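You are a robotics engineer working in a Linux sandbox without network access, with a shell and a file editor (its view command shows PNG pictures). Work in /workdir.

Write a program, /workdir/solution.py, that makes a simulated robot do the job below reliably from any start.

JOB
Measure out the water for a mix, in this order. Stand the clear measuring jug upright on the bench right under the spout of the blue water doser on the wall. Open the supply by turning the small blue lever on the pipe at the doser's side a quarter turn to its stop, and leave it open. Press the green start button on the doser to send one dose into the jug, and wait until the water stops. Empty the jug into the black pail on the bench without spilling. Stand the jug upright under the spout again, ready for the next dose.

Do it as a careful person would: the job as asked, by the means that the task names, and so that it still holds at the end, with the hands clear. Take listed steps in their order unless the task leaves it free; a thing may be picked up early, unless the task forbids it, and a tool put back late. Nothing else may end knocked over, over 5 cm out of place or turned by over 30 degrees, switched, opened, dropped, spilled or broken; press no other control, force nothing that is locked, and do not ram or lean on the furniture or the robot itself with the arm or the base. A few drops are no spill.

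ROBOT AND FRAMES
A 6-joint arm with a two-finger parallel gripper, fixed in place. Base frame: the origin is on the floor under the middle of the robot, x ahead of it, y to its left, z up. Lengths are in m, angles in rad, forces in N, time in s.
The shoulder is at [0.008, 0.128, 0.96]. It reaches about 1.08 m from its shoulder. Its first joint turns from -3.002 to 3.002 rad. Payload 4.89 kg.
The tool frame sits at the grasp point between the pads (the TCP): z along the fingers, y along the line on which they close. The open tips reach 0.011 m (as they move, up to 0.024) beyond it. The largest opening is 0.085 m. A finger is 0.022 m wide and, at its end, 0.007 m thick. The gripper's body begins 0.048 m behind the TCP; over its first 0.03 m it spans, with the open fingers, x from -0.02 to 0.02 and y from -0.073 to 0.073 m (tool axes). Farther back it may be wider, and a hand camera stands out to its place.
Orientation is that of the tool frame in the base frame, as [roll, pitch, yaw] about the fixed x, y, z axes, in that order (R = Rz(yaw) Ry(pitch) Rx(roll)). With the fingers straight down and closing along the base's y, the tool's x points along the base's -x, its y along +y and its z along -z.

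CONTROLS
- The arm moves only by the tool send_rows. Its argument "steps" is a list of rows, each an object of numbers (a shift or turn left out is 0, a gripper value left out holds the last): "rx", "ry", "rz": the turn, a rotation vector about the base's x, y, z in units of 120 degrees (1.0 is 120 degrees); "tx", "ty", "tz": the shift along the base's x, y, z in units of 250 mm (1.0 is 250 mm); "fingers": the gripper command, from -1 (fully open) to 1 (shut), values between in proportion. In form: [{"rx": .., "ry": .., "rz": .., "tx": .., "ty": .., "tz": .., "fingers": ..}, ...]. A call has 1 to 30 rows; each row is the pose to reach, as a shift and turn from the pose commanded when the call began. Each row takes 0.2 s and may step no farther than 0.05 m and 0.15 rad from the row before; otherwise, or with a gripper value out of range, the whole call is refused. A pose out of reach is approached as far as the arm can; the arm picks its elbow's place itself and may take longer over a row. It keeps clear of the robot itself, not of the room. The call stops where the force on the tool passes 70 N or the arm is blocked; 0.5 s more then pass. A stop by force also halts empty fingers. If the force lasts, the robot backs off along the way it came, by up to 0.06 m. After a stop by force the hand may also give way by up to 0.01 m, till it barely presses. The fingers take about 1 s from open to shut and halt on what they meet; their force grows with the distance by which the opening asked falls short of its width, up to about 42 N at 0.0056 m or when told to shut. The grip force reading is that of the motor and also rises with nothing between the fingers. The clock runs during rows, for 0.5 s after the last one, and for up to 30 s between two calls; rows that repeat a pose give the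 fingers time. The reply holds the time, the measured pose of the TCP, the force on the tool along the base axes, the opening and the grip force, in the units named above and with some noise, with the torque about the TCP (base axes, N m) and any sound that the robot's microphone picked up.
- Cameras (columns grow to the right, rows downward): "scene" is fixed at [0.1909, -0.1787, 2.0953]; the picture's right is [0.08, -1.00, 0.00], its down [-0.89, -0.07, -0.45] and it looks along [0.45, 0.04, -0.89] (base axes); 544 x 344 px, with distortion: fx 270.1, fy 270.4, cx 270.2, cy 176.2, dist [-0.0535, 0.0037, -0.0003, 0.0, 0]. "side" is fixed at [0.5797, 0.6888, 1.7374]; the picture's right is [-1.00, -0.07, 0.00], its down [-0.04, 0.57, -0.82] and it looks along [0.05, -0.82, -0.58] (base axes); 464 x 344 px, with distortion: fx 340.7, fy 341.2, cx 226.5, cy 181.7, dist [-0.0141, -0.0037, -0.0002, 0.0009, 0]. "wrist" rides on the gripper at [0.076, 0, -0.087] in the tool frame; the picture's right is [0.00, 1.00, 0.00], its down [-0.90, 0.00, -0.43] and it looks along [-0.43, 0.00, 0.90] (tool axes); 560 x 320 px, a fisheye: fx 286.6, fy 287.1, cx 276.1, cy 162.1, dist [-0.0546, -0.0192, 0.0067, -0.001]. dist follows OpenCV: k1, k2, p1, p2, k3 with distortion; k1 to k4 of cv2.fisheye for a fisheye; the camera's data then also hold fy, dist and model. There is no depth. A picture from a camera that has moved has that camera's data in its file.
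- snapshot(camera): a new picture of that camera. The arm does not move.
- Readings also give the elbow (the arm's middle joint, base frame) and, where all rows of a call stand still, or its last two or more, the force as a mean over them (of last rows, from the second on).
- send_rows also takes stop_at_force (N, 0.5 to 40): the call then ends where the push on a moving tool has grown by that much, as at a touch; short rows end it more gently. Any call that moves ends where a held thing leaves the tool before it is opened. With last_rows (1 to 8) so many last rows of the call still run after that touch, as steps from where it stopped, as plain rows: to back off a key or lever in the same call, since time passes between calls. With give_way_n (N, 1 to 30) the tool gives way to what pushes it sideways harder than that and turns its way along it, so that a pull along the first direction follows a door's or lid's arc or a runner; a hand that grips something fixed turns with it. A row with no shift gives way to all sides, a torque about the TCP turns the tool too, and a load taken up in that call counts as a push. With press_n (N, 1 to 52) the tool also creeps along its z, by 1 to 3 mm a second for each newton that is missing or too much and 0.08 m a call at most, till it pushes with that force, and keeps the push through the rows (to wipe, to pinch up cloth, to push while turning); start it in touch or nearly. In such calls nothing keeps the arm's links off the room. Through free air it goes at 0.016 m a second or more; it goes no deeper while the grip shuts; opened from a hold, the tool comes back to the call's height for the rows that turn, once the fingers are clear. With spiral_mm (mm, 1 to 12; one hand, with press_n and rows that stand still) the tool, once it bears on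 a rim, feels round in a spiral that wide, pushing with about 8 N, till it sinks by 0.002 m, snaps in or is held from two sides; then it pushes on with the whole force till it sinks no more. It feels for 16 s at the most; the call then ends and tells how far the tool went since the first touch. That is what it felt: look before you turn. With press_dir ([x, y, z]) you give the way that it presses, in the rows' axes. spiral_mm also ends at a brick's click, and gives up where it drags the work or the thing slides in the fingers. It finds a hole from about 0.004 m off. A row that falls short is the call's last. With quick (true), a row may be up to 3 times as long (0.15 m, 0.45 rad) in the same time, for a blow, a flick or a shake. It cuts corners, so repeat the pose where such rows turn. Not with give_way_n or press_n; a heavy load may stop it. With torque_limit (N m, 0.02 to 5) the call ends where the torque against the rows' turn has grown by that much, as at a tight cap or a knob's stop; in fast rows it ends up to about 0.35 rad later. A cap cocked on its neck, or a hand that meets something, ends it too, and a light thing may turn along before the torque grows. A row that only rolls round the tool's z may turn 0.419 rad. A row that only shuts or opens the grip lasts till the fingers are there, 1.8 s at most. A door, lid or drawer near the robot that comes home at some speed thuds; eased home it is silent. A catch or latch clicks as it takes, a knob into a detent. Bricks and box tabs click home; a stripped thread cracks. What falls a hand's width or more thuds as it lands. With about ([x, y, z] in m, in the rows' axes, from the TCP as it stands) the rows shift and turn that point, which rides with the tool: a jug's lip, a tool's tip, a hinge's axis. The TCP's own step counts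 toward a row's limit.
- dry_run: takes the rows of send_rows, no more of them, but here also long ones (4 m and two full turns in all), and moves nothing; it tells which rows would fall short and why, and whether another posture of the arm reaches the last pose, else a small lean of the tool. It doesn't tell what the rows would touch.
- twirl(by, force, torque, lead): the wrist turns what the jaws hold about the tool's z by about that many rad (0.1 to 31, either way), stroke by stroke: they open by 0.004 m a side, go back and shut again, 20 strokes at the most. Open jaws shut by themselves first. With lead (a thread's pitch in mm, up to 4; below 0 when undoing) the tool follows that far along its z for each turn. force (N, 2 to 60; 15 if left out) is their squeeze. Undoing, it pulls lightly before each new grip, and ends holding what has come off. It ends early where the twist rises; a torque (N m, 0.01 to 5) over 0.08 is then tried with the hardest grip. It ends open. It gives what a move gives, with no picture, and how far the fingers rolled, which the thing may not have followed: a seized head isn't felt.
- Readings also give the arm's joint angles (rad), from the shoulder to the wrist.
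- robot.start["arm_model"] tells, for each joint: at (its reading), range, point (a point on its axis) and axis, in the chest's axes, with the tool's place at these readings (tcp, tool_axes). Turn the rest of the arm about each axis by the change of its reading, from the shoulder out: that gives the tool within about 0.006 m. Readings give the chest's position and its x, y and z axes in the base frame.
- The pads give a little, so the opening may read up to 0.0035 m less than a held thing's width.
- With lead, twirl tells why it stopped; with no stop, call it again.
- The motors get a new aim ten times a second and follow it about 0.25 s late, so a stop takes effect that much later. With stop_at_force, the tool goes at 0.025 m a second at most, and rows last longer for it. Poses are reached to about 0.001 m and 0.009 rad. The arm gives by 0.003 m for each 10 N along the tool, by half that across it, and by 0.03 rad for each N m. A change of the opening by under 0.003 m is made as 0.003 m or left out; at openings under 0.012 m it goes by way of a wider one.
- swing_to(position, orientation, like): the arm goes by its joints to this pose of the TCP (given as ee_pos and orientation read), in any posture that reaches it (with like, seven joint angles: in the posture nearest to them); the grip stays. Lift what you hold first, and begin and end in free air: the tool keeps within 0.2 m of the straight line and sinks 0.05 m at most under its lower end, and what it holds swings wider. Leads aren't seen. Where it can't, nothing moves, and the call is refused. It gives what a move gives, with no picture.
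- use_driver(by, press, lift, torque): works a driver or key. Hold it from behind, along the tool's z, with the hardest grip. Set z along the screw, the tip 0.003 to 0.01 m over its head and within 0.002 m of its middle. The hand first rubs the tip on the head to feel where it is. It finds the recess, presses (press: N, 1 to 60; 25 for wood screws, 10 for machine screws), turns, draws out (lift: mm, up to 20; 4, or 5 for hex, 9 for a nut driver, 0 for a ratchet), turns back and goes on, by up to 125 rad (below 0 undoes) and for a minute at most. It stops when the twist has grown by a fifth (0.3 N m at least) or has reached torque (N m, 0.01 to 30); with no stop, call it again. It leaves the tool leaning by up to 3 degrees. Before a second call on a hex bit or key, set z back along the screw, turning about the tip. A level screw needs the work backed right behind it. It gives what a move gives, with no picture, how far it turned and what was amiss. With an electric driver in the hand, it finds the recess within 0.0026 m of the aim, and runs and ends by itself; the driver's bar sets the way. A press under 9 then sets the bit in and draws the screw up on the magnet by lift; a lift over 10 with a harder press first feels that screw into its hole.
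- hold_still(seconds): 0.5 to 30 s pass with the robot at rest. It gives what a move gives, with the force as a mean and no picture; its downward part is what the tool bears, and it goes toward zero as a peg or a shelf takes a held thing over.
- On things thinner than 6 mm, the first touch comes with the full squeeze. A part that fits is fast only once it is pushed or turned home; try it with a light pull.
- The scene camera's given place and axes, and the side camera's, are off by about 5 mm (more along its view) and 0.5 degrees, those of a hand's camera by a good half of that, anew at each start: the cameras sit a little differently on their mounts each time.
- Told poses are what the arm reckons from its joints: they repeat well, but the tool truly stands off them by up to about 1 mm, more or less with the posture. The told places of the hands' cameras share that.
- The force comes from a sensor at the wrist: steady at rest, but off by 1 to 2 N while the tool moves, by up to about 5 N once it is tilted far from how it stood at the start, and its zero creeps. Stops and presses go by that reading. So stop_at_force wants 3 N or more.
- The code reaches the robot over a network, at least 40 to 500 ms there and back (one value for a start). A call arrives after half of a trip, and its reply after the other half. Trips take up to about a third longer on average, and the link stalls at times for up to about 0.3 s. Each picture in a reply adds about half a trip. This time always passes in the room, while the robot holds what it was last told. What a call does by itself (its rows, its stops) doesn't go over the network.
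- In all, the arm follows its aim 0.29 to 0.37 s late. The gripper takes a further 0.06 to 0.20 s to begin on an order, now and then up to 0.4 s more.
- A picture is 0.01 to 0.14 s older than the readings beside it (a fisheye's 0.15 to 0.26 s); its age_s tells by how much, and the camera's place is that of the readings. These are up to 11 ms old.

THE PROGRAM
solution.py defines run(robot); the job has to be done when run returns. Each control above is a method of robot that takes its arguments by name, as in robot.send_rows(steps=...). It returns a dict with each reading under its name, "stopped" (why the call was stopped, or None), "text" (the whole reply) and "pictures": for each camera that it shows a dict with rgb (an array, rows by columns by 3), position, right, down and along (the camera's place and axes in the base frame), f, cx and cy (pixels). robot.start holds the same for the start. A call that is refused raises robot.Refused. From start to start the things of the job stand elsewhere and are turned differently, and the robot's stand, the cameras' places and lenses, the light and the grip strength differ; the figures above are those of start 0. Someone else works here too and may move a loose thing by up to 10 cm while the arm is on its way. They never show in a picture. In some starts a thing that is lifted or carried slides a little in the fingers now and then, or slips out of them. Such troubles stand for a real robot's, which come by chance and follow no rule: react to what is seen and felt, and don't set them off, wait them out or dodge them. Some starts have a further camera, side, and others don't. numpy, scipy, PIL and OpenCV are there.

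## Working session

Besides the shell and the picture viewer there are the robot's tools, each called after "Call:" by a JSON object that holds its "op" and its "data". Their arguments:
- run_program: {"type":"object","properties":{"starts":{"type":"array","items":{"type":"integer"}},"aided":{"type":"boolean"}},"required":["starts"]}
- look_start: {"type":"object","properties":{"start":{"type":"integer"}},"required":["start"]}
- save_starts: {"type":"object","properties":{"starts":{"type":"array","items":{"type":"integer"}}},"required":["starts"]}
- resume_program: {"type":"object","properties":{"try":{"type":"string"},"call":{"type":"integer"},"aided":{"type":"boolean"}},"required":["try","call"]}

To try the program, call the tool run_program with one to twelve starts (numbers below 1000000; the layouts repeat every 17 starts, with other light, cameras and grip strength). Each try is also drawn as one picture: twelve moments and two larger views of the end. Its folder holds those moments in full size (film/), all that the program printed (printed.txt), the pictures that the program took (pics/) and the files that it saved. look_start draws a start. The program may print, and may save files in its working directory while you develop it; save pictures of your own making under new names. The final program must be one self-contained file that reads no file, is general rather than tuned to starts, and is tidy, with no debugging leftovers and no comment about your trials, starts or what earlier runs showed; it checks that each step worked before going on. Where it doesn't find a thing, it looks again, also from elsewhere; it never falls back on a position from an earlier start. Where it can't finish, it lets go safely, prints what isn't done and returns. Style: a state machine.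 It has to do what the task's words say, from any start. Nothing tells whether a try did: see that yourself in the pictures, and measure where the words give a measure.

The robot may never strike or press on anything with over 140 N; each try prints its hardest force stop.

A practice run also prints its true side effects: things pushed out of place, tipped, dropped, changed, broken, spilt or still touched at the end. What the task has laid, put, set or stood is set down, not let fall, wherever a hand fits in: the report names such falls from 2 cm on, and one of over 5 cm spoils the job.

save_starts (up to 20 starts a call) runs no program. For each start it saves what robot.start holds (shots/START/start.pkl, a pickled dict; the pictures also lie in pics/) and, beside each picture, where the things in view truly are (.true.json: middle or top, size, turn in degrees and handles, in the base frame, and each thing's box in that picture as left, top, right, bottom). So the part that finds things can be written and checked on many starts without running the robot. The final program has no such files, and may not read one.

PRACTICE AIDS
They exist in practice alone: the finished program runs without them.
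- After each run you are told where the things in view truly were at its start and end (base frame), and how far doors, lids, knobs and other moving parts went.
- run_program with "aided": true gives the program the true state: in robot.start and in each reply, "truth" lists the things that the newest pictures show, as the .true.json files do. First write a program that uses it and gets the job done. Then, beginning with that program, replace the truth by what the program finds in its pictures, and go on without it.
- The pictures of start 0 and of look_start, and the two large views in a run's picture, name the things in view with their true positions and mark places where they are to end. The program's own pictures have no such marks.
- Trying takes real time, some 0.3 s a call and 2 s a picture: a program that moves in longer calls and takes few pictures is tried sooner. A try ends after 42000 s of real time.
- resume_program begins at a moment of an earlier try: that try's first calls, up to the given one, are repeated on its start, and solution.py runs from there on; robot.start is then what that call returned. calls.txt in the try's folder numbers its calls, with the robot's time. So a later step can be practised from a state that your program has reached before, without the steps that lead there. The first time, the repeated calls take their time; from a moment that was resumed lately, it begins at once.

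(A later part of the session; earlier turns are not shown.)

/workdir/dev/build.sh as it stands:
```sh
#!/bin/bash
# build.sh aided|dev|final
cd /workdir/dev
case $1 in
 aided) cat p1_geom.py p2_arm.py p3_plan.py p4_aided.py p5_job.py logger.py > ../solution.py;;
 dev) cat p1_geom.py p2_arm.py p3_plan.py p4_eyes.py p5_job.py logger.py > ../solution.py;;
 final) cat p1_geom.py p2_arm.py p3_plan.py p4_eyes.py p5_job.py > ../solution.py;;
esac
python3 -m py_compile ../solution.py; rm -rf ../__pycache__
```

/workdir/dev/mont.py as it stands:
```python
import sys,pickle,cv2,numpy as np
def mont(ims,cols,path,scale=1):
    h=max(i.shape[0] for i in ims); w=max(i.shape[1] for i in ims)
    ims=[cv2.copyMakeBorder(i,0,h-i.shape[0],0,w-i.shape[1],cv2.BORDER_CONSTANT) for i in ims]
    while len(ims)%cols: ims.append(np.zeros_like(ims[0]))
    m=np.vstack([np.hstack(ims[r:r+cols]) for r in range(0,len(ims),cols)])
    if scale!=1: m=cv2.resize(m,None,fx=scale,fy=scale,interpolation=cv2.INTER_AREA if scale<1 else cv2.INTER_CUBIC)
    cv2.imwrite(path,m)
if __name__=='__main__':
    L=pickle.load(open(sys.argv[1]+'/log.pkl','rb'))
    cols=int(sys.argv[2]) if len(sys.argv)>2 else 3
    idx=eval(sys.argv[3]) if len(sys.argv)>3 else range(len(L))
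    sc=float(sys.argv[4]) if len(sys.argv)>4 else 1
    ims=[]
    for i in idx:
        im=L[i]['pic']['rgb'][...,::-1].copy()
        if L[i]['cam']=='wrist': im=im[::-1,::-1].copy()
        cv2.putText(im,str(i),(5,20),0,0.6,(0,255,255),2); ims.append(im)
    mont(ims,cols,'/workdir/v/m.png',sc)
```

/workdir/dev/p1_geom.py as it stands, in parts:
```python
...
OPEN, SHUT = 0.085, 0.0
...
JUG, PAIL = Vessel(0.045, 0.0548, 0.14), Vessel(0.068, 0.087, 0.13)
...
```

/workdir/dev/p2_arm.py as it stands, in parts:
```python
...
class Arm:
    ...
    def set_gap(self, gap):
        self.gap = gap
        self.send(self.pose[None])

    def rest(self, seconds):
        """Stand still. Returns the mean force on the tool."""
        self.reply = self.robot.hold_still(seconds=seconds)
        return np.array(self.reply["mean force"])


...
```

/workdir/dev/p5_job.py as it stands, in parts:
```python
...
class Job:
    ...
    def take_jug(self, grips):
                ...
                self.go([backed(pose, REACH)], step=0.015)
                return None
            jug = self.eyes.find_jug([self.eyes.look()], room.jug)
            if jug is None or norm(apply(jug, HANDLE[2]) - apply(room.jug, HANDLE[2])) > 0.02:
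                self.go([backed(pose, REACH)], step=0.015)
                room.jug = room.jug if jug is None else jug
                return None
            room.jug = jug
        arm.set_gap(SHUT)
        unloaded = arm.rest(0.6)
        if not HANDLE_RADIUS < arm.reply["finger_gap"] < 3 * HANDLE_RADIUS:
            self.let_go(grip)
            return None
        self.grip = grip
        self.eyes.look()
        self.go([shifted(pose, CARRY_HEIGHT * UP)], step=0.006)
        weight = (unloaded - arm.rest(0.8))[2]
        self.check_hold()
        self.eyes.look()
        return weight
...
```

```bash
cd /workdir && cat > dev/inhand.py <<'EOF'
import sys,pickle,numpy as np
from scipy.spatial.transform import Rotation
np.set_printoptions(precision=3,suppress=True,linewidth=170)
verbose='-v' in sys.argv
for d in [a for a in sys.argv[1:] if a!='-v']:
    start,calls=pickle.load(open(f'{d}/calls.pkl','rb')); print(d); last=start; ref=None; pj=pp=None; held=False
    for i,(n,r) in enumerate(calls):
        if n not in('snapshot','dry_run'):
            last=r
            if r.get('stopped') and 'stop_at' not in r['stopped'] and verbose: print('   ',i+1,r['tag'],r['stopped'])
        if n!='snapshot': continue
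        T=r.get('truth') or []
        J=[t for t in T if t['name']=='measuring jug']; P=[t for t in T if t['name']=='mixing pail' and t['centre'][1]>-.6]
        if P:
            p=np.array(max(P,key=lambda t:t['centre'][1])['centre'])
            if pp is not None and np.abs(p-pp).max()>.003: print(f"  {i+1} t{last['time']} {r['tag']} PAIL {pp}->{p} tcp {np.array(last['ee_pos'])}")
            pp=p
        if not J: continue
        J=J[0]; R=Rotation.from_euler('xyz',last['orientation']).as_matrix(); c0=np.array(J['centre'])
        if not 0.005<last['finger_gap']<0.03:
            if pj is not None and not held and np.abs(c0-pj).max()>.003: print(f"  {i+1} t{last['time']} {r['tag']} JUG {pj}->{c0} yaw {J['yaw']} tilt {J['tilt']} tcp {np.array(last['ee_pos'])}")
            pj=c0; held=False; ref=None; continue
        held=True
        h=(np.array(J['handles'][0])-last['ee_pos'])@R; c=(c0-last['ee_pos'])@R
        if ref is None: ref=(h,c)
        if verbose or max(np.abs(h-ref[0]).max(),np.abs(c-ref[1]).max())>.004:
            print(f"  {i+1} t{last['time']} {r['tag']} tilt {J['tilt']} dh {h-ref[0]} dc {c-ref[1]} gap {last['finger_gap']} g {last['grip_force']} Fz {last['wrist_force'][2]}")
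            if not verbose: ref=(h,c)
EOF
cat runs/008_start3/out.txt; python3 dev/inhand.py runs/008_start{2,3,4}
```

```text
   0.0 s  find_doser
   5.9 s  measure_doser
  16.5 s  survey
  20.6 s  check_jug
  24.8 s  take_empty_jug
  45.7 s  stand_jug
  58.4 s  check_jug
  62.5 s  take_empty_jug
  87.2 s  stand_jug
  98.3 s  check_jug
 103.8 s  open_supply
lever stopped in row 11: the force on the tool changed by as much as was asked; the commanded pose now lies on the row's line, as far along as the tool got [-0.0078  0.0533  0.0244] [1.4, 1.9, -0.5]
 145.2 s  check_jug
 150.6 s  dose
press click [-1.7, 2.3, -0.7]
 165.6 s  await_dose
 171.2 s  check_jug
 175.2 s  lift_full_jug
weight 7.24
 197.0 s  pour
poured [-0.39 -0.24  3.12]
 239.1 s  stand_jug
 253.1 s  check_jug
 256.9 s  finish
Done: the dose is in the pail and the jug stands under the spout.
runs/008_start2
runs/008_start3
  28 t45.7 take_empty_jug/take_jug tilt 4 dh [-0.     0.001 -0.   ] dc [0.001 0.001 0.005] gap 0.0139 g 41.1 Fz -0.8
  30 t51.6 stand_jug/set_down tilt 2 dh [ 0.023 -0.003  0.027] dc [ 0.023 -0.001  0.023] gap 0.0133 g 40.8 Fz -0.2
  115 t230.6 pour/pail_moved tilt 109 dh [-0.    -0.001  0.002] dc [ 0.001 -0.001  0.005] gap 0.0136 g 40.8 Fz 0.1
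runs/008_start4
```

```bash
cd /workdir && python3 dev/inhand.py -v runs/008_start3 | cut -c1-190; grep -h "weight\|poured\|lever\|press" runs/008_start{2,4}/out.txt | cut -c1-200; python3 -c "
import pickle
L=pickle.load(open('runs/008_start3/log.pkl','rb'))
print(' | '.join(f\"{i} {l['tag'].split('/')[0][:9]} {l['cam'][0]}\" for i,l in enumerate(L)))"
```

```text
runs/008_start3
  25 t41.1 take_empty_jug/take_jug tilt 0 dh [0. 0. 0.] dc [0. 0. 0.] gap 0.0139 g 41.0 Fz 0.1
  28 t45.7 take_empty_jug/take_jug tilt 4 dh [-0.     0.001 -0.   ] dc [0.001 0.001 0.005] gap 0.0139 g 41.1 Fz -0.8
  30 t51.6 stand_jug/set_down tilt 2 dh [ 0.023 -0.002  0.027] dc [ 0.024 -0.001  0.028] gap 0.0133 g 40.8 Fz -0.2
    31 stand_jug/set_down stopped in row 5: the force on the tool changed by as much as was asked; the commanded pose now lies on the row's line, as far along as the tool got
  46 t82.7 take_empty_jug/take_jug tilt 0 dh [0. 0. 0.] dc [0. 0. 0.] gap 0.0139 g 41.0 Fz 0.0
  49 t87.2 take_empty_jug/take_jug tilt 0 dh [ 0. -0.  0.] dc [-0.  0.  0.] gap 0.0139 g 40.3 Fz -0.8
  51 t89.5 stand_jug/set_down tilt 0 dh [0. 0. 0.] dc [-0.001  0.001 -0.   ] gap 0.0139 g 41.0 Fz -0.8
    52 stand_jug/set_down stopped in row 15: the force on the tool changed by as much as was asked; the commanded pose now lies on the row's line, as far along as the tool got
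    67 open_supply stopped in row 11: the force on the tool changed by as much as was asked; the commanded pose now lies on the row's line, as far along as the tool got
    80 dose stopped in row 11: the force on the tool changed by as much as was asked; the commanded pose now lies on the row's line, as far along as the tool got
  98 t192.7 lift_full_jug/take_jug tilt 1 dh [0. 0. 0.] dc [0. 0. 0.] gap 0.0139 g 40.7 Fz 2.0
  101 t197.0 lift_full_jug/take_jug tilt 5 dh [-0.    -0.     0.001] dc [0.001 0.    0.002] gap 0.0136 g 40.9 Fz -5.0
  102 t197.0 pour/pail_moved tilt 5 dh [-0.    -0.     0.001] dc [0.001 0.    0.002] gap 0.0136 g 40.9 Fz -5.0
  103 t197.0 pour/pail_moved tilt 5 dh [-0.    -0.     0.001] dc [0.001 0.    0.002] gap 0.0136 g 40.9 Fz -5.0
  105 t204.9 pour/pail_moved tilt 3 dh [-0.001 -0.     0.002] dc [0.001 0.    0.004] gap 0.0136 g 40.7 Fz -4.1
  106 t204.9 pour/pail_moved tilt 3 dh [-0.001 -0.     0.002] dc [0.001 0.    0.004] gap 0.0136 g 40.7 Fz -4.1
  109 t211.6 pour/pail_moved tilt 43 dh [ 0.    -0.001  0.002] dc [ 0.002 -0.     0.004] gap 0.0136 g 40.3 Fz -3.2
  110 t211.6 pour/pail_moved tilt 43 dh [ 0.    -0.001  0.002] dc [ 0.002 -0.     0.004] gap 0.0136 g 40.3 Fz -3.2
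  115 t230.6 pour/pail_moved tilt 109 dh [-0.    -0.001  0.002] dc [ 0.001 -0.001  0.005] gap 0.0136 g 40.8 Fz 0.1
  116 t230.6 pour/pail_moved tilt 109 dh [-0.    -0.001  0.002] dc [ 0.001 -0.001  0.005] gap 0.0136 g 40.8 Fz 0.1
  119 t239.1 pour/pail_moved tilt 4 dh [ 0.001 -0.     0.001] dc [0.003 0.001 0.004] gap 0.0136 g 40.8 Fz -1.3
  120 t239.1 pour/pail_moved tilt 4 dh [ 0.001 -0.     0.001] dc [0.003 0.001 0.004] gap 0.0136 g 40.8 Fz -1.3
  122 t245.1 stand_jug/set_down tilt 5 dh [ 0.001 -0.001  0.   ] dc [0.002 0.001 0.003] gap 0.0136 g 41.0 Fz -2.2
    123 stand_jug/set_down stopped in row 11: the force on the tool changed by as much as was asked; the commanded pose now lies on the row's line, as far along as the tool got
lever stopped in row 10: the force on the tool changed by as much as was asked; the commanded pose now lies on the row's line, as far along as the tool got [-0.0085  0.0522  0.0249] [-2.7, 2.3, 3.4]
press click [-6.9, 3.3, 2.1]
weight 7.39
poured [0.16 0.32 3.36]
lever stopped in row 11: the force on the tool changed by as much as was asked; the commanded pose now lies on the row's line, as far along as the tool got [-0.0083  0.0545  0.0237] [4.0, -0.6, 2.1]
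press click [-0.3, 0.1, -0.9]
weight 7.85
poured [ 0.22 -1.18  2.22]
0 find_dose w | 1 measure_d w | 2 measure_d w | 3 measure_d w | 4 survey w | 5 survey s | 6 check_jug w | 7 take_empt w | 8 take_empt w | 9 take_empt w | 10 take_empt w | 11 take_empt w | 12 take_empt w | 13 stand_jug w | 14 check_jug w | 15 take_empt w | 16 take_empt w | 17 take_empt w | 18 take_empt w | 19 take_empt w | 20 take_empt w | 21 stand_jug w | 22 check_jug w | 23 open_supp w | 24 open_supp w | 25 check_jug w | 26 dose w | 27 dose w | 28 dose s | 29 await_dos w | 30 await_dos w | 31 check_jug w | 32 lift_full w | 33 lift_full w | 34 lift_full w | 35 lift_full w | 36 lift_full w | 37 lift_full w | 38 pour w | 39 pour s | 40 pour w | 41 pour s | 42 pour w | 43 pour s | 44 pour w | 45 pour s | 46 pour w | 47 pour s | 48 stand_jug w | 49 check_jug w | 50 finish w
```

```bash
cd /workdir && python3 dev/mont.py runs/008_start3 4 "[7,9,11,12,13,14,32,34,35,37,38,40,42,44,45,49]" 0.75
```

```text
(no output)
```

View /workdir/v/m.png

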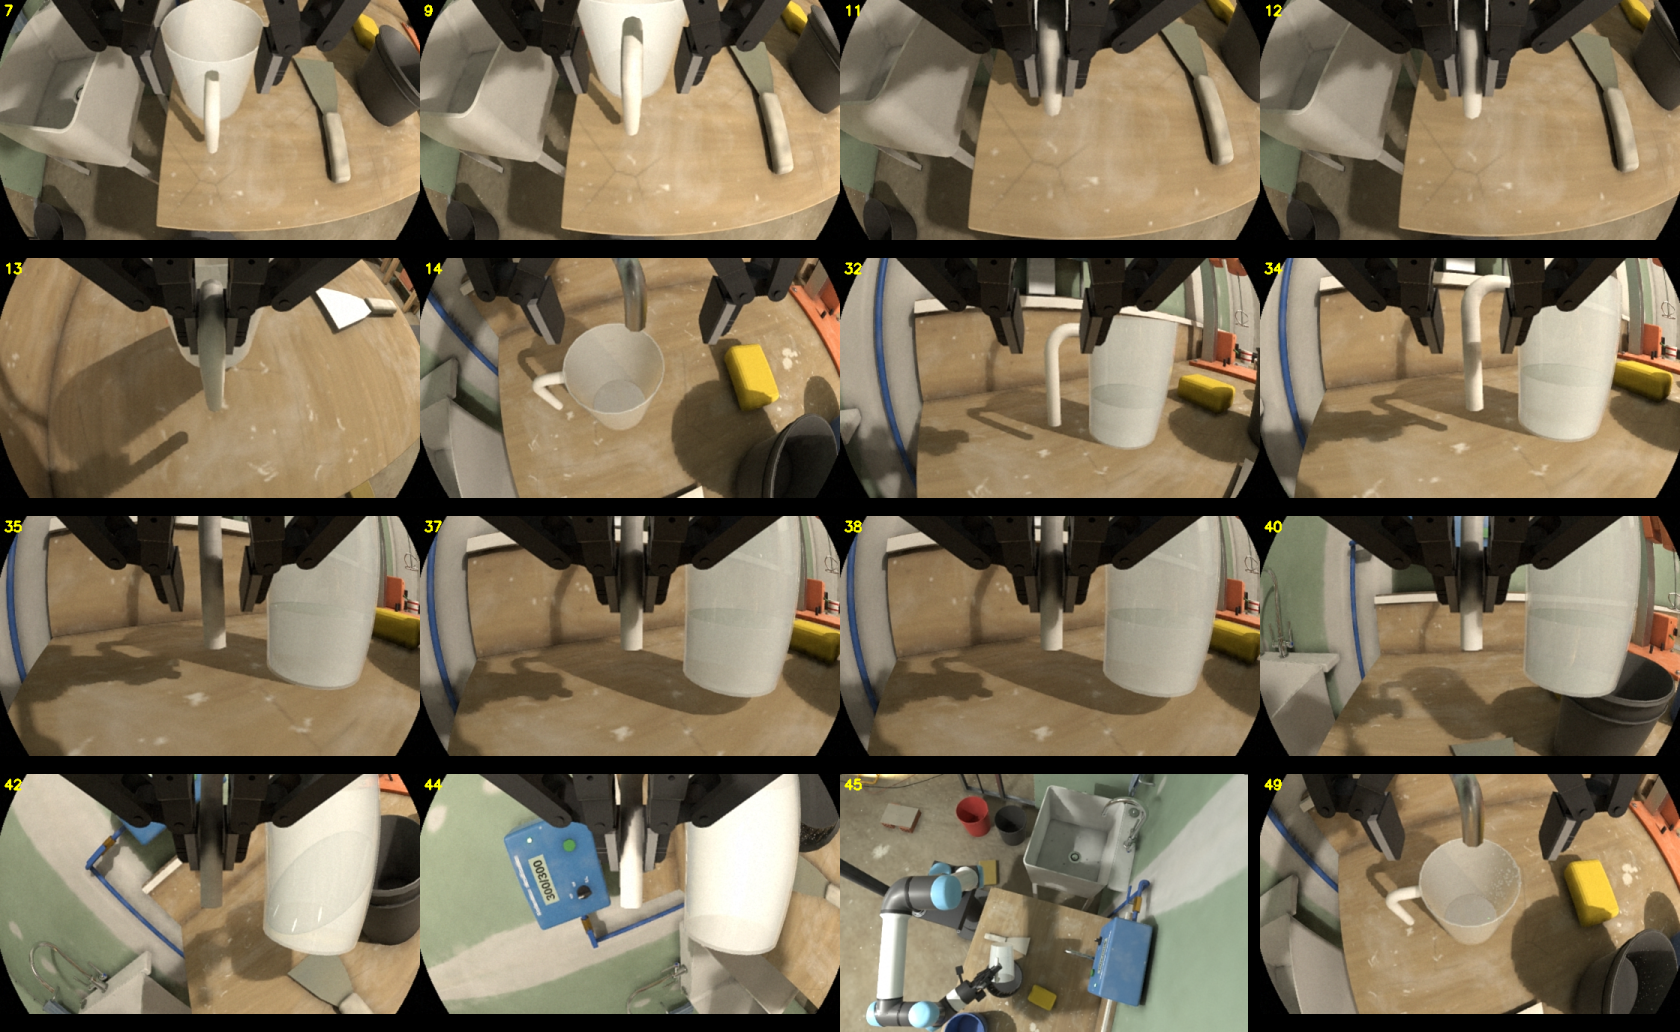

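```bash
cd /workdir && sed -i "s/        if n!='snapshot': continue/        if n in ('snapshot','dry_run'): continue/" dev/inhand.py && python3 - <<'EOF'
s=open('/workdir/dev/p5_job.py').read()
s=s.replace('''        arm.set_gap(SHUT)
        unloaded = arm.rest(0.6)
''','''        unloaded = arm.rest(0.6)
        arm.set_gap(SHUT)
''')
open('/workdir/dev/p5_job.py','w').write(s)
EOF
dev/build.sh aided; python3 dev/inhand.py runs/008_start3 | cut -c1-190; python3 - <<'EOF'
import pickle
s,c=pickle.load(open('/workdir/runs/008_start3/calls.pkl','rb'))
for i in range(25,33): print(i+1,c[i][0],c[i][1].get('time'),c[i][1].get('wrist_force'),c[i][1].get('moment'),c[i][1].get('heard'),[(t['centre'],t['yaw'],t['tilt']) for t in c[i][1]['truth'] if 'jug' in t['name']])
EOF
```

```text
runs/008_start3
  26 t44.1 take_empty_jug/take_jug tilt 4 dh [-0.     0.001 -0.   ] dc [0.001 0.001 0.005] gap 0.0139 g 40.8 Fz -0.6
  29 t51.6 stand_jug/carry tilt 2 dh [ 0.024 -0.003  0.027] dc [ 0.024 -0.001  0.023] gap 0.0133 g 40.8 Fz -0.2
  112 t223.1 pour tilt 87 dh [-0.    -0.001  0.002] dc [ 0.002 -0.001  0.004] gap 0.0136 g 40.2 Fz 0.3
26 send_rows 44.1 [-0.2, 0.1, -0.6] [-0.03, 0.06, -0.03] None [([0.454, -0.019, 0.955], -179.0, 4)]
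27 hold_still 45.7 [-0.1, 0.2, -0.8] [-0.04, 0.06, -0.03] None [([0.454, -0.019, 0.955], -179.0, 4)]
28 snapshot None None None None [([0.454, -0.019, 0.955], -179.0, 4)]
29 send_rows 51.6 [-0.3, -0.1, -0.2] [-0.04, -0.01, -0.03] None [([0.748, -0.149, 0.932], 80.0, 2)]
30 snapshot None None None None [([0.748, -0.149, 0.932], 80.0, 2)]
31 send_rows 53.7 [0.1, 0.1, 0.4] [-0.13, -0.09, 0.0] None [([0.748, -0.15, 0.93], 80.0, 0)]
32 send_rows 55.4 [0.4, 0.0, 0.4] [-0.01, 0.07, -0.01] None [([0.748, -0.15, 0.93], 79.0, 0)]
33 send_rows 58.4 [0.0, 0.2, -0.1] [-0.02, 0.0, -0.02] None [([0.748, -0.15, 0.93], 79.0, 0)]
```

Call:
{"op": "run_program", "data": {"starts": [0,1,5,6,7,8,9], "aided": true}}

```text
start 0: the program ran to its end; ended at 208 s after 109 calls; force stops 0; side effects: none; picture: runs/009_start0/film.png
truly, at the start (base frame, m): measuring jug middle [0.464, 0.026, 0.93], turned 76.0 degrees; doser stand top [0.79, -0.15, 0.86], turned -90.0 degrees; doser stop valve middle [0.963, 0.08, 1.246], turned to 0.0 degrees (shut 0.0, open 90.0); doser start button middle [0.895, -0.21, 1.2], slid to -0.0 (shut 0.0, open 0.004); mixing pail middle [0.455, -0.419, 0.925], turned -84.0 degrees
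truly, at the end (base frame, m): measuring jug middle [0.796, -0.122, 0.93], turned 81.0 degrees; doser stand top [0.79, -0.15, 0.86], turned -90.0 degrees; doser stop valve middle [0.963, 0.106, 1.22], turned to 90.0 degrees (shut 0.0, open 90.0); doser start button middle [0.895, -0.21, 1.2], slid to -0.0 (shut 0.0, open 0.004); mixing pail middle [0.455, -0.419, 0.925], turned -84.0 degrees; crusted spatula middle [0.466, -0.23, 0.87], turned 2.0 degrees; mixing pail middle [0.435, -0.67, 0.925], turned -104.0 degrees; tiling sponge middle [0.75, -0.37, 0.883]
truly, parts that move: doser stop valve turns from 0 (shut) to 90 (open) degrees: 0 at the start, 0 to 90 on the way, 90 at the end; doser start button slides from 0 (shut) to 4 (open) mm: -0 at the start, -0 to 3.3 on the way, -0 at the end; doser dial turns from 0 (shut) to 120 (open) degrees: 0 at the start, 0 to 0 on the way, 0 at the end; tap spout turns from 0 (shut) to 60 (open) degrees: 0 at the start, 0 to 0 on the way, 0 at the end
ck_jug
 203.6 s  finish
Done: the dose is in the pail and the jug stands under the spout.

start 1: the program ran to its end; ended at 247 s after 131 calls; force stops 0; side effects: none; picture: runs/009_start1/film.png
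truly, at the start (base frame, m): measuring jug middle [0.37, -0.052, 0.93], turned -72.0 degrees; doser stand top [0.74, -0.2, 0.86], turned -90.0 degrees; doser stop valve middle [0.913, 0.03, 1.246], turned to 0.0 degrees (shut 0.0, open 90.0); doser start button middle [0.845, -0.26, 1.2], slid to -0.0 (shut 0.0, open 0.004); mixing pail middle [0.417, -0.443, 0.925], turned -3.0 degrees
truly, at the end (base frame, m): measuring jug middle [0.741, -0.171, 0.93], turned 70.0 degrees; doser stand top [0.74, -0.2, 0.86], turned -90.0 degrees; doser stop valve middle [0.913, 0.056, 1.22], turned to 90.0 degrees (shut 0.0, open 90.0); doser start button middle [0.845, -0.26, 1.2], slid to -0.0 (shut 0.0, open 0.004); mixing pail middle [0.417, -0.443, 0.925], turned -3.0 degrees; crusted spatula middle [0.451, -0.227, 0.87], turned 2.0 degrees; mixing pail middle [0.42, -0.667, 0.925], turned -104.0 degrees; tiling sponge middle [0.7, -0.42, 0.883]
truly, parts that move: doser stop valve turns from 0 (shut) to 90 (open) degrees: 0 at the start, 0 to 90 on the way, 90 at the end; doser start button slides from 0 (shut) to 4 (open) mm: -0 at the start, -0 to 3.7 on the way, -0 at the end; doser dial turns from 0 (shut) to 120 (open) degrees: 0 at the start, 0 to 0 on the way, 0 at the end; tap spout turns from 0 (shut) to 60 (open) degrees: 0 at the start, 0 to 0 on the way, 0 at the end
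ck_jug
 242.8 s  finish
Done: the dose is in the pail and the jug stands under the spout.

start 5: the program ran to its end; ended at 241 s after 109 calls; force stops 0; side effects: none; picture: runs/009_start5/film.png
truly, at the start (base frame, m): measuring jug middle [0.423, -0.133, 0.93], turned 55.0 degrees; doser stand top [0.74, -0.2, 0.86], turned -90.0 degrees; doser stop valve middle [0.913, 0.03, 1.246], turned to 0.0 degrees (shut 0.0, open 90.0); doser start button middle [0.845, -0.26, 1.2], slid to -0.0 (shut 0.0, open 0.004); mixing pail middle [0.526, -0.514, 0.925], turned -107.0 degrees
truly, at the end (base frame, m): measuring jug middle [0.745, -0.172, 0.93], turned 80.0 degrees; doser stand top [0.74, -0.2, 0.86], turned -90.0 degrees; doser stop valve middle [0.913, 0.056, 1.22], turned to 90.0 degrees (shut 0.0, open 90.0); doser start button middle [0.845, -0.26, 1.2], slid to -0.0 (shut 0.0, open 0.004); mixing pail middle [0.526, -0.514, 0.925], turned -107.0 degrees; crusted spatula middle [0.451, -0.32, 0.87], turned 2.0 degrees; tiling sponge middle [0.7, -0.42, 0.883]; mixing pail middle [0.42, -0.76, 0.925], turned -104.0 degrees
truly, parts that move: doser stop valve turns from 0 (shut) to 90 (open) degrees: 0 at the start, 0 to 90 on the way, 90 at the end; doser start button slides from 0 (shut) to 4 (open) mm: -0 at the start, -0 to 3.3 on the way, -0 at the end; doser dial turns from 0 (shut) to 120 (open) degrees: 0 at the start, 0 to 0 on the way, 0 at the end; tap spout turns from 0 (shut) to 60 (open) degrees: 0 at the start, 0 to 0 on the way, 0 at the end
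ck_jug
 235.1 s  finish
Done: the dose is in the pail and the jug stands under the spout.

start 6: the program ran to its end; ended at 202 s after 109 calls; force stops 0; side effects: none; picture: runs/009_start6/film.png
truly, at the start (base frame, m): measuring jug middle [0.398, 0.015, 0.93], turned 95.0 degrees; doser stand top [0.69, -0.15, 0.86], turned -90.0 degrees; doser stop valve middle [0.863, 0.08, 1.246], turned to 0.0 degrees (shut 0.0, open 90.0); doser start button middle [0.795, -0.21, 1.2], slid to -0.0 (shut 0.0, open 0.004); mixing pail middle [0.422, -0.323, 0.925], turned 171.0 degrees
truly, at the end (base frame, m): measuring jug middle [0.695, -0.123, 0.93], turned 80.0 degrees; doser stand top [0.69, -0.15, 0.86], turned -90.0 degrees; doser stop valve middle [0.863, 0.106, 1.22], turned to 90.0 degrees (shut 0.0, open 90.0); doser start button middle [0.795, -0.21, 1.2], slid to -0.0 (shut 0.0, open 0.004); mixing pail middle [0.422, -0.323, 0.925], turned 171.0 degrees; crusted spatula middle [0.401, -0.156, 0.87], turned 2.0 degrees; tiling sponge middle [0.65, -0.37, 0.883]; mixing pail middle [0.37, -0.596, 0.925], turned -104.0 degrees
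truly, parts that move: doser stop valve turns from 0 (shut) to 90 (open) degrees: 0 at the start, 0 to 90 on the way, 90 at the end; doser start button slides from 0 (shut) to 4 (open) mm: -0 at the start, -0 to 3.5 on the way, -0 at the end; doser dial turns from 0 (shut) to 120 (open) degrees: 0 at the start, 0 to 0 on the way, 0 at the end; tap spout turns from 0 (shut) to 60 (open) degrees: 0 at the start, 0 to 0 on the way, 0 at the end
ck_jug
 198.6 s  finish
Done: the dose is in the pail and the jug stands under the spout.

start 7: the program ran to its end; ended at 235 s after 130 calls; force stops 0; side effects: none; picture: runs/009_start7/film.png
truly, at the start (base frame, m): measuring jug middle [0.502, -0.026, 0.93], turned 167.0 degrees; doser stand top [0.74, -0.2, 0.86], turned -90.0 degrees; doser stop valve middle [0.913, 0.03, 1.246], turned to 0.0 degrees (shut 0.0, open 90.0); doser start button middle [0.845, -0.26, 1.2], slid to -0.0 (shut 0.0, open 0.004); mixing pail middle [0.466, -0.379, 0.925], turned -65.0 degrees
truly, at the end (base frame, m): measuring jug middle [0.743, -0.172, 0.93], turned 80.0 degrees; doser stand top [0.74, -0.2, 0.86], turned -90.0 degrees; doser stop valve middle [0.913, 0.056, 1.22], turned to 90.0 degrees (shut 0.0, open 90.0); doser start button middle [0.845, -0.26, 1.2], slid to -0.0 (shut 0.0, open 0.004); mixing pail middle [0.466, -0.379, 0.925], turned -65.0 degrees; crusted spatula middle [0.451, -0.199, 0.87], turned 2.0 degrees; mixing pail middle [0.42, -0.639, 0.925], turned -104.0 degrees; tiling sponge middle [0.7, -0.42, 0.883]
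truly, parts that move: doser stop valve turns from 0 (shut) to 90 (open) degrees: 0 at the start, 0 to 90 on the way, 90 at the end; doser start button slides from 0 (shut) to 4 (open) mm: -0 at the start, -0 to 3.5 on the way, -0 at the end; doser dial turns from 0 (shut) to 120 (open) degrees: 0 at the start, 0 to 0 on the way, 0 at the end; tap spout turns from 0 (shut) to 60 (open) degrees: 0 at the start, 0 to 0 on the way, 0 at the end
ck_jug
 231.3 s  finish
Done: the dose is in the pail and the jug stands under the spout.

start 8: the program ran to its end; ended at 201 s after 109 calls; force stops 0; side effects: none; picture: runs/009_start8/film.png
truly, at the start (base frame, m): measuring jug middle [0.575, -0.037, 0.93], turned 63.0 degrees; doser stand top [0.79, -0.2, 0.86], turned -90.0 degrees; doser stop valve middle [0.963, 0.03, 1.246], turned to 0.0 degrees (shut 0.0, open 90.0); doser start button middle [0.895, -0.26, 1.2], slid to -0.0 (shut 0.0, open 0.004); mixing pail middle [0.549, -0.416, 0.925], turned 156.0 degrees
truly, at the end (base frame, m): measuring jug middle [0.794, -0.171, 0.93], turned 80.0 degrees; doser stand top [0.79, -0.2, 0.86], turned -90.0 degrees; doser stop valve middle [0.963, 0.056, 1.22], turned to 90.0 degrees (shut 0.0, open 90.0); doser start button middle [0.895, -0.26, 1.2], slid to -0.0 (shut 0.0, open 0.004); mixing pail middle [0.549, -0.416, 0.925], turned 156.0 degrees; crusted spatula middle [0.501, -0.217, 0.87], turned 2.0 degrees; tiling sponge middle [0.75, -0.42, 0.883]; mixing pail middle [0.47, -0.657, 0.925], turned -104.0 degrees
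truly, parts that move: doser stop valve turns from 0 (shut) to 90 (open) degrees: 0 at the start, 0 to 90 on the way, 90 at the end; doser start button slides from 0 (shut) to 4 (open) mm: -0 at the start, -0 to 3.8 on the way, -0 at the end; doser dial turns from 0 (shut) to 120 (open) degrees: 0 at the start, 0 to 0 on the way, 0 at the end; tap spout turns from 0 (shut) to 60 (open) degrees: 0 at the start, 0 to 0 on the way, 0 at the end
ck_jug
 197.3 s  finish
Done: the dose is in the pail and the jug stands under the spout.

start 9: the program ran to its end; ended at 202 s after 109 calls; force stops 0; side effects: none; picture: runs/009_start9/film.png
truly, at the start (base frame, m): measuring jug middle [0.532, -0.114, 0.93], turned 107.0 degrees; doser stand top [0.79, -0.2, 0.86], turned -90.0 degrees; doser stop valve middle [0.963, 0.03, 1.246], turned to 0.0 degrees (shut 0.0, open 90.0); doser start button middle [0.895, -0.26, 1.2], slid to -0.0 (shut 0.0, open 0.004); mixing pail middle [0.426, -0.469, 0.925], turned 177.0 degrees
truly, at the end (base frame, m): measuring jug middle [0.795, -0.172, 0.93], turned 80.0 degrees; doser stand top [0.79, -0.2, 0.86], turned -90.0 degrees; doser stop valve middle [0.963, 0.056, 1.22], turned to 90.0 degrees (shut 0.0, open 90.0); doser start button middle [0.895, -0.26, 1.2], slid to -0.0 (shut 0.0, open 0.004); mixing pail middle [0.426, -0.469, 0.925], turned 177.0 degrees; crusted spatula middle [0.457, -0.28, 0.87], turned 2.0 degrees; mixing pail middle [0.426, -0.72, 0.925], turned -104.0 degrees; tiling sponge middle [0.75, -0.42, 0.883]
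truly, parts that move: doser stop valve turns from 0 (shut) to 90 (open) degrees: 0 at the start, 0 to 90 on the way, 90 at the end; doser start button slides from 0 (shut) to 4 (open) mm: -0 at the start, -0 to 3.6 on the way, -0 at the end; doser dial turns from 0 (shut) to 120 (open) degrees: 0 at the start, 0 to 0 on the way, 0 at the end; tap spout turns from 0 (shut) to 60 (open) degrees: 0 at the start, 0 to 0 on the way, 0 at the end
ck_jug
 198.0 s  finish
Done: the dose is in the pail and the jug stands under the spout.
```

```bash
cd /workdir && python3 dev/inhand.py runs/009_start* | cut -c1-200; cat runs/009_start1/out.txt runs/009_start7/out.txt | cut -c1-100; grep -h "weight\|poured" runs/009_start*/out.txt | paste - - | cut -c1-200
```

```text
runs/009_start0
runs/009_start1
  30 t54.5 stand_jug/carry tilt 10 dh [ 0.025 -0.001  0.005] dc [ 0.028 -0.001  0.017] gap 0.01 g 35.5 Fz -0.9
  119 t225.2 pour tilt 9 dh [ 0.002 -0.    -0.001] dc [0.005 0.    0.003] gap 0.0135 g 40.3 Fz -1.0
runs/009_start5
runs/009_start6
runs/009_start7
  29 t44.4 stand_jug/carry tilt 6 dh [ 0.017 -0.003  0.035] dc [ 0.016 -0.004  0.029] gap 0.0137 g 30.8 Fz 1.2
runs/009_start8
  26 t40.3 take_empty_jug/take_jug tilt 1 dh [0.007 0.    0.02 ] dc [ 0.007 -0.001  0.021] gap 0.014 g 40.3 Fz -0.8
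runs/009_start9
   0.0 s  find_doser
   5.9 s  measure_doser
  15.3 s  survey
  18.9 s  check_jug
  22.6 s  take_empty_jug
  44.0 s  stand_jug
  60.4 s  check_jug
  64.4 s  take_empty_jug
  85.8 s  stand_jug
  95.5 s  check_jug
 100.9 s  open_supply
lever stopped in row 11: the force on the tool changed by as much as was asked; the commanded pose n
 140.0 s  check_jug
 144.9 s  dose
press click [-0.5, -2.6, 0.4]
 157.9 s  await_dose
 163.0 s  check_jug
 166.5 s  lift_full_jug
weight 4.2
 185.9 s  pour
poured [ 0.19 -0.13  3.35]
 226.6 s  stand_jug
 239.3 s  check_jug
 242.8 s  finish
Done: the dose is in the pail and the jug stands under the spout.
   0.0 s  find_doser
   5.5 s  measure_doser
  14.8 s  survey
  18.5 s  check_jug
  22.0 s  take_empty_jug
  39.5 s  stand_jug
  50.1 s  check_jug
  54.1 s  take_empty_jug
  75.6 s  stand_jug
  85.3 s  check_jug
  90.7 s  open_supply
lever stopped in row 10: the force on the tool changed by as much as was asked; the commanded pose n
 129.2 s  check_jug
 134.0 s  dose
press click [-3.5, -0.3, 0.9]
 146.8 s  await_dose
 151.8 s  check_jug
 155.5 s  lift_full_jug
weight 4.16
 174.6 s  pour
poured [-0.12  0.25  3.28]
 214.5 s  stand_jug
 227.5 s  check_jug
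 231.3 s  finish
Done: the dose is in the pail and the jug stands under the spout.
weight 3.97	poured [-0.01  0.17  3.06]
weight 4.2	poured [ 0.19 -0.13  3.35]
weight 4.32	poured [-0.25 -0.26  3.35]
weight 4.0	poured [-0.54 -0.23  3.12]
weight 4.16	poured [-0.12  0.25  3.28]
weight 3.85	poured [ 0.08 -0.16  2.63]
weight 4.51	poured [0.17 0.23 2.84]
```

Call:
{"op": "run_program", "data": {"starts": [10,11,12,13,14,15,16], "aided": true}}

```text
start 10: the program ran to its end; ended at 202 s after 108 calls; force stops 0; side effects: none; picture: runs/010_start10/film.png
truly, at the start (base frame, m): measuring jug middle [0.689, 0.018, 0.93], turned -5.0 degrees; doser stand top [0.79, -0.15, 0.86], turned -90.0 degrees; doser stop valve middle [0.963, 0.08, 1.246], turned to 0.0 degrees (shut 0.0, open 90.0); doser start button middle [0.895, -0.21, 1.2], slid to -0.0 (shut 0.0, open 0.004); mixing pail middle [0.572, -0.364, 0.925], turned -93.0 degrees
truly, at the end (base frame, m): measuring jug middle [0.793, -0.121, 0.93], turned 76.0 degrees; doser stand top [0.79, -0.15, 0.86], turned -90.0 degrees; doser stop valve middle [0.963, 0.106, 1.22], turned to 90.0 degrees (shut 0.0, open 90.0); doser start button middle [0.895, -0.21, 1.2], slid to -0.0 (shut 0.0, open 0.004); mixing pail middle [0.572, -0.364, 0.925], turned -93.0 degrees; crusted spatula middle [0.501, -0.149, 0.87], turned 2.0 degrees; tiling sponge middle [0.75, -0.37, 0.883]; mixing pail middle [0.47, -0.589, 0.925], turned -104.0 degrees; doser dial middle [0.891, -0.09, 1.2], turned to 0.0 degrees (shut 0.0, open 120.0)
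truly, parts that move: doser stop valve turns from 0 (shut) to 90 (open) degrees: 0 at the start, 0 to 90 on the way, 90 at the end; doser start button slides from 0 (shut) to 4 (open) mm: -0 at the start, -0 to 3.8 on the way, -0 at the end; doser dial turns from 0 (shut) to 120 (open) degrees: 0 at the start, 0 to 0 on the way, 0 at the end; tap spout turns from 0 (shut) to 60 (open) degrees: 0 at the start, 0 to 0 on the way, 0 at the end
ck_jug
 198.9 s  finish
Done: the dose is in the pail and the jug stands under the spout.

start 11: the program ran to its end; ended at 230 s after 109 calls; force stops 0; side effects: none; picture: runs/010_start11/film.png
truly, at the start (base frame, m): measuring jug middle [0.669, -0.028, 0.93], turned 65.0 degrees; doser stand top [0.74, -0.15, 0.86], turned -90.0 degrees; doser stop valve middle [0.913, 0.08, 1.246], turned to 0.0 degrees (shut 0.0, open 90.0); doser start button middle [0.845, -0.21, 1.2], slid to -0.0 (shut 0.0, open 0.004); mixing pail middle [0.481, -0.41, 0.925], turned -103.0 degrees
truly, at the end (base frame, m): measuring jug middle [0.745, -0.121, 0.93], turned 81.0 degrees; doser stand top [0.74, -0.15, 0.86], turned -90.0 degrees; doser stop valve middle [0.913, 0.106, 1.22], turned to 90.0 degrees (shut 0.0, open 90.0); doser start button middle [0.845, -0.21, 1.2], slid to -0.0 (shut 0.0, open 0.004); mixing pail middle [0.481, -0.41, 0.925], turned -103.0 degrees; crusted spatula middle [0.495, -0.23, 0.87], turned 2.0 degrees; tiling sponge middle [0.7, -0.37, 0.883]; mixing pail middle [0.464, -0.67, 0.925], turned -104.0 degrees
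truly, parts that move: doser stop valve turns from 0 (shut) to 90 (open) degrees: 0 at the start, 0 to 90 on the way, 90 at the end; doser start button slides from 0 (shut) to 4 (open) mm: -0 at the start, -0 to 3.4 on the way, -0 at the end; doser dial turns from 0 (shut) to 120 (open) degrees: 0 at the start, 0 to 0 on the way, 0 at the end; tap spout turns from 0 (shut) to 60 (open) degrees: 0 at the start, 0 to 0 on the way, 0 at the end
ck_jug
 225.1 s  finish
Done: the dose is in the pail and the jug stands under the spout.

start 12: the program ran to its end; ended at 246 s after 109 calls; force stops 0; side effects: none; picture: runs/010_start12/film.png
truly, at the start (base frame, m): measuring jug middle [0.441, 0.023, 0.93], turned 131.0 degrees; doser stand top [0.69, -0.15, 0.86], turned -90.0 degrees; doser stop valve middle [0.863, 0.08, 1.246], turned to 0.0 degrees (shut 0.0, open 90.0); doser start button middle [0.795, -0.21, 1.2], slid to -0.0 (shut 0.0, open 0.004); mixing pail middle [0.443, -0.35, 0.925], turned -125.0 degrees; doser dial middle [0.791, -0.09, 1.2], turned to 0.0 degrees (shut 0.0, open 120.0)
truly, at the end (base frame, m): measuring jug middle [0.691, -0.12, 0.93], turned 82.0 degrees; doser stand top [0.69, -0.15, 0.86], turned -90.0 degrees; doser stop valve middle [0.863, 0.106, 1.22], turned to 90.0 degrees (shut 0.0, open 90.0); doser start button middle [0.795, -0.21, 1.2], slid to -0.0 (shut 0.0, open 0.004); mixing pail middle [0.443, -0.35, 0.925], turned -125.0 degrees; crusted spatula middle [0.401, -0.151, 0.87], turned 2.0 degrees; mixing pail middle [0.37, -0.591, 0.925], turned -104.0 degrees; tiling sponge middle [0.65, -0.37, 0.883]
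truly, parts that move: doser stop valve turns from 0 (shut) to 90 (open) degrees: 0 at the start, 0 to 90 on the way, 90 at the end; doser start button slides from 0 (shut) to 4 (open) mm: -0 at the start, -0 to 3.7 on the way, -0 at the end; doser dial turns from 0 (shut) to 120 (open) degrees: 0 at the start, 0 to 0 on the way, 0 at the end; tap spout turns from 0 (shut) to 60 (open) degrees: 0 at the start, 0 to 0 on the way, 0 at the end
ck_jug
 240.8 s  finish
Done: the dose is in the pail and the jug stands under the spout.

start 13: the program ran to its end; ended at 224 s after 115 calls; force stops 0; side effects: none; picture: runs/010_start13/film.png
truly, at the start (base frame, m): measuring jug middle [0.585, -0.02, 0.93], turned -85.0 degrees; doser stand top [0.79, -0.2, 0.86], turned -90.0 degrees; doser stop valve middle [0.963, 0.03, 1.246], turned to 0.0 degrees (shut 0.0, open 90.0); doser start button middle [0.895, -0.26, 1.2], slid to -0.0 (shut 0.0, open 0.004); mixing pail middle [0.519, -0.459, 0.925], turned -20.0 degrees
truly, at the end (base frame, m): measuring jug middle [0.794, -0.173, 0.93], turned 80.0 degrees; doser stand top [0.79, -0.2, 0.86], turned -90.0 degrees; doser stop valve middle [0.963, 0.056, 1.22], turned to 90.0 degrees (shut 0.0, open 90.0); doser start button middle [0.895, -0.26, 1.2], slid to -0.0 (shut 0.0, open 0.004); mixing pail middle [0.519, -0.459, 0.925], turned -20.0 degrees; crusted spatula middle [0.448, -0.28, 0.87], turned 2.0 degrees; tiling sponge middle [0.75, -0.42, 0.883]; mixing pail middle [0.417, -0.72, 0.925], turned -104.0 degrees
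truly, parts that move: doser stop valve turns from 0 (shut) to 90 (open) degrees: 0 at the start, 0 to 90 on the way, 90 at the end; doser start button slides from 0 (shut) to 4 (open) mm: -0 at the start, -0 to 3.5 on the way, -0 at the end; doser dial turns from 0 (shut) to 120 (open) degrees: 0 at the start, 0 to 0 on the way, 0 at the end; tap spout turns from 0 (shut) to 60 (open) degrees: 0 at the start, 0 to 0 on the way, 0 at the end
ck_jug
 220.5 s  finish
Done: the dose is in the pail and the jug stands under the spout.

start 14: the program ran to its end; ended at 214 s after 110 calls; force stops 0; side effects: none; picture: runs/010_start14/film.png
truly, at the start (base frame, m): measuring jug middle [0.407, -0.039, 0.93], turned -38.0 degrees; doser stand top [0.74, -0.2, 0.86], turned -90.0 degrees; doser stop valve middle [0.913, 0.03, 1.246], turned to 0.0 degrees (shut 0.0, open 90.0); doser start button middle [0.845, -0.26, 1.2], slid to -0.0 (shut 0.0, open 0.004); mixing pail middle [0.367, -0.545, 0.925], turned 73.0 degrees
truly, at the end (base frame, m): measuring jug middle [0.745, -0.172, 0.93], turned 80.0 degrees; doser stand top [0.74, -0.2, 0.86], turned -90.0 degrees; doser stop valve middle [0.913, 0.056, 1.22], turned to 90.0 degrees (shut 0.0, open 90.0); doser start button middle [0.845, -0.26, 1.2], slid to -0.0 (shut 0.0, open 0.004); mixing pail middle [0.367, -0.545, 0.925], turned 73.0 degrees; crusted spatula middle [0.451, -0.335, 0.87], turned 2.0 degrees; mixing pail middle [0.42, -0.775, 0.925], turned -104.0 degrees
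truly, parts that move: doser stop valve turns from 0 (shut) to 90 (open) degrees: 0 at the start, 0 to 90 on the way, 90 at the end; doser start button slides from 0 (shut) to 4 (open) mm: -0 at the start, -0 to 3.3 on the way, -0 at the end; doser dial turns from 0 (shut) to 120 (open) degrees: 0 at the start, 0 to 0 on the way, 0 at the end; tap spout turns from 0 (shut) to 60 (open) degrees: 0 at the start, 0 to 0 on the way, 0 at the end
ck_jug
 209.2 s  finish
Done: the dose is in the pail and the jug stands under the spout.

start 15: the program ran to its end; ended at 240 s after 130 calls; force stops 0; side effects: none; picture: runs/010_start15/film.png
truly, at the start (base frame, m): measuring jug middle [0.522, -0.084, 0.93], turned -155.0 degrees; doser stand top [0.74, -0.2, 0.86], turned -90.0 degrees; doser stop valve middle [0.913, 0.03, 1.246], turned to 0.0 degrees (shut 0.0, open 90.0); doser start button middle [0.845, -0.26, 1.2], slid to -0.0 (shut 0.0, open 0.004); mixing pail middle [0.461, -0.487, 0.925], turned 175.0 degrees
truly, at the end (base frame, m): measuring jug middle [0.744, -0.173, 0.93], turned 79.0 degrees; doser stand top [0.74, -0.2, 0.86], turned -90.0 degrees; doser stop valve middle [0.913, 0.056, 1.22], turned to 90.0 degrees (shut 0.0, open 90.0); doser start button middle [0.845, -0.26, 1.2], slid to -0.0 (shut 0.0, open 0.004); mixing pail middle [0.462, -0.492, 0.925], turned 175.0 degrees; crusted spatula middle [0.494, -0.28, 0.87], turned 2.0 degrees; mixing pail middle [0.462, -0.72, 0.925], turned -104.0 degrees; tiling sponge middle [0.7, -0.42, 0.883]
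truly, parts that move: doser stop valve turns from 0 (shut) to 90 (open) degrees: 0 at the start, 0 to 90 on the way, 90 at the end; doser start button slides from 0 (shut) to 4 (open) mm: -0 at the start, -0 to 3.3 on the way, -0 at the end; doser dial turns from 0 (shut) to 120 (open) degrees: 0 at the start, 0 to 0 on the way, 0 at the end; tap spout turns from 0 (shut) to 60 (open) degrees: 0 at the start, 0 to 0 on the way, 0 at the end
ck_jug
 236.2 s  finish
Done: the dose is in the pail and the jug stands under the spout.

start 16: the program ran to its end; ended at 234 s after 108 calls; force stops 0; side effects: none; picture: runs/010_start16/film.png
truly, at the start (base frame, m): measuring jug middle [0.556, -0.072, 0.93], turned -147.0 degrees; doser stand top [0.69, -0.2, 0.86], turned -90.0 degrees; doser stop valve middle [0.863, 0.03, 1.246], turned to 0.0 degrees (shut 0.0, open 90.0); doser start button middle [0.795, -0.26, 1.2], slid to -0.0 (shut 0.0, open 0.004); mixing pail middle [0.452, -0.48, 0.925], turned 23.0 degrees
truly, at the end (base frame, m): measuring jug middle [0.696, -0.172, 0.93], turned 81.0 degrees; doser stand top [0.69, -0.2, 0.86], turned -90.0 degrees; doser stop valve middle [0.863, 0.056, 1.22], turned to 90.0 degrees (shut 0.0, open 90.0); doser start button middle [0.795, -0.26, 1.2], slid to -0.0 (shut 0.0, open 0.004); mixing pail middle [0.452, -0.48, 0.925], turned 23.0 degrees; crusted spatula middle [0.361, -0.28, 0.87], turned 2.0 degrees; tiling sponge middle [0.65, -0.42, 0.883]; mixing pail middle [0.33, -0.72, 0.925], turned -104.0 degrees
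truly, parts that move: doser stop valve turns from 0 (shut) to 90 (open) degrees: 0 at the start, 0 to 90 on the way, 90 at the end; doser start button slides from 0 (shut) to 4 (open) mm: -0 at the start, -0 to 3.4 on the way, -0 at the end; doser dial turns from 0 (shut) to 120 (open) degrees: 0 at the start, 0 to 0 on the way, 0 at the end; tap spout turns from 0 (shut) to 60 (open) degrees: 0 at the start, 0 to 0 on the way, 0 at the end
ck_jug
 229.0 s  finish
Done: the dose is in the pail and the jug stands under the spout.
```

```bash
cd /workdir && python3 dev/inhand.py runs/010_start* | cut -c1-200; cat runs/010_start13/out.txt | head -9 | cut -c1-100;  cat runs/010_start15/out.txt | cut -c1-100 | tail -12; grep -h "weight\|poured" runs/010_start*/out.txt | paste - - | cut -c1-200; du -sh runs; df -h . | tail -1
```

```text
runs/010_start10
  26 t43.2 take_empty_jug/take_jug tilt 1 dh [ 0.004 -0.     0.015] dc [ 0.005 -0.     0.016] gap 0.014 g 36.0 Fz -0.8
  91 t168.6 pour tilt 88 dh [ 0.    -0.001  0.001] dc [0.004 0.001 0.005] gap 0.0137 g 35.8 Fz -0.2
runs/010_start11
runs/010_start12
runs/010_start13
  15 t26.8 take_empty_jug/take_jug/travel JUG [ 0.585 -0.02   0.93 ]->[ 0.522 -0.039  0.93 ] yaw -87.0 tilt 0 tcp [ 0.592 -0.091  1.052]
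runs/010_start14
runs/010_start15
  78 t142.1 lift_full_jug/take_jug tilt 7 dh [0.003 0.    0.002] dc [ 0.011 -0.002 -0.001] gap 0.0135 g 41.7 Fz -6.1
  97 t182.4 pour PAIL [ 0.461 -0.487  0.925]->[ 0.462 -0.492  0.925] tcp [ 0.436 -0.285  1.087]
  97 t182.4 pour tilt 14 dh [ 0.004  0.    -0.002] dc [0.002 0.004 0.005] gap 0.0135 g 41.8 Fz -2.2
runs/010_start16
   0.0 s  find_doser
   4.7 s  measure_doser
  14.2 s  survey
  17.9 s  check_jug
  21.5 s  take_empty_jug
  28.5 s  check_jug
  33.6 s  take_empty_jug
  55.0 s  stand_jug
  72.6 s  check_jug
 120.9 s  check_jug
 124.5 s  lift_full_jug
weight 4.79
 143.5 s  pour
poured [-0.41  1.01  3.5 ]
 183.7 s  stand_jug
 195.8 s  check_jug
 199.3 s  take_empty_jug
 220.7 s  stand_jug
 230.8 s  check_jug
 236.2 s  finish
Done: the dose is in the pail and the jug stands under the spout.
weight 4.48	poured [-0.31 -0.24  3.5 ]
weight 4.739999999999999	poured [ 0.08 -0.15  3.03]
weight 4.14	poured [-0.36  0.29  3.75]
weight 4.54	poured [-0.22 -0.27  2.96]
weight 5.04	poured [-0.27  0.74  2.89]
weight 4.79	poured [-0.41  1.01  3.5 ]
weight 5.05	poured [-0.07 -0.43  3.15]
982M	runs
/dev/vda        252G  2.4G   79G   3% /
```

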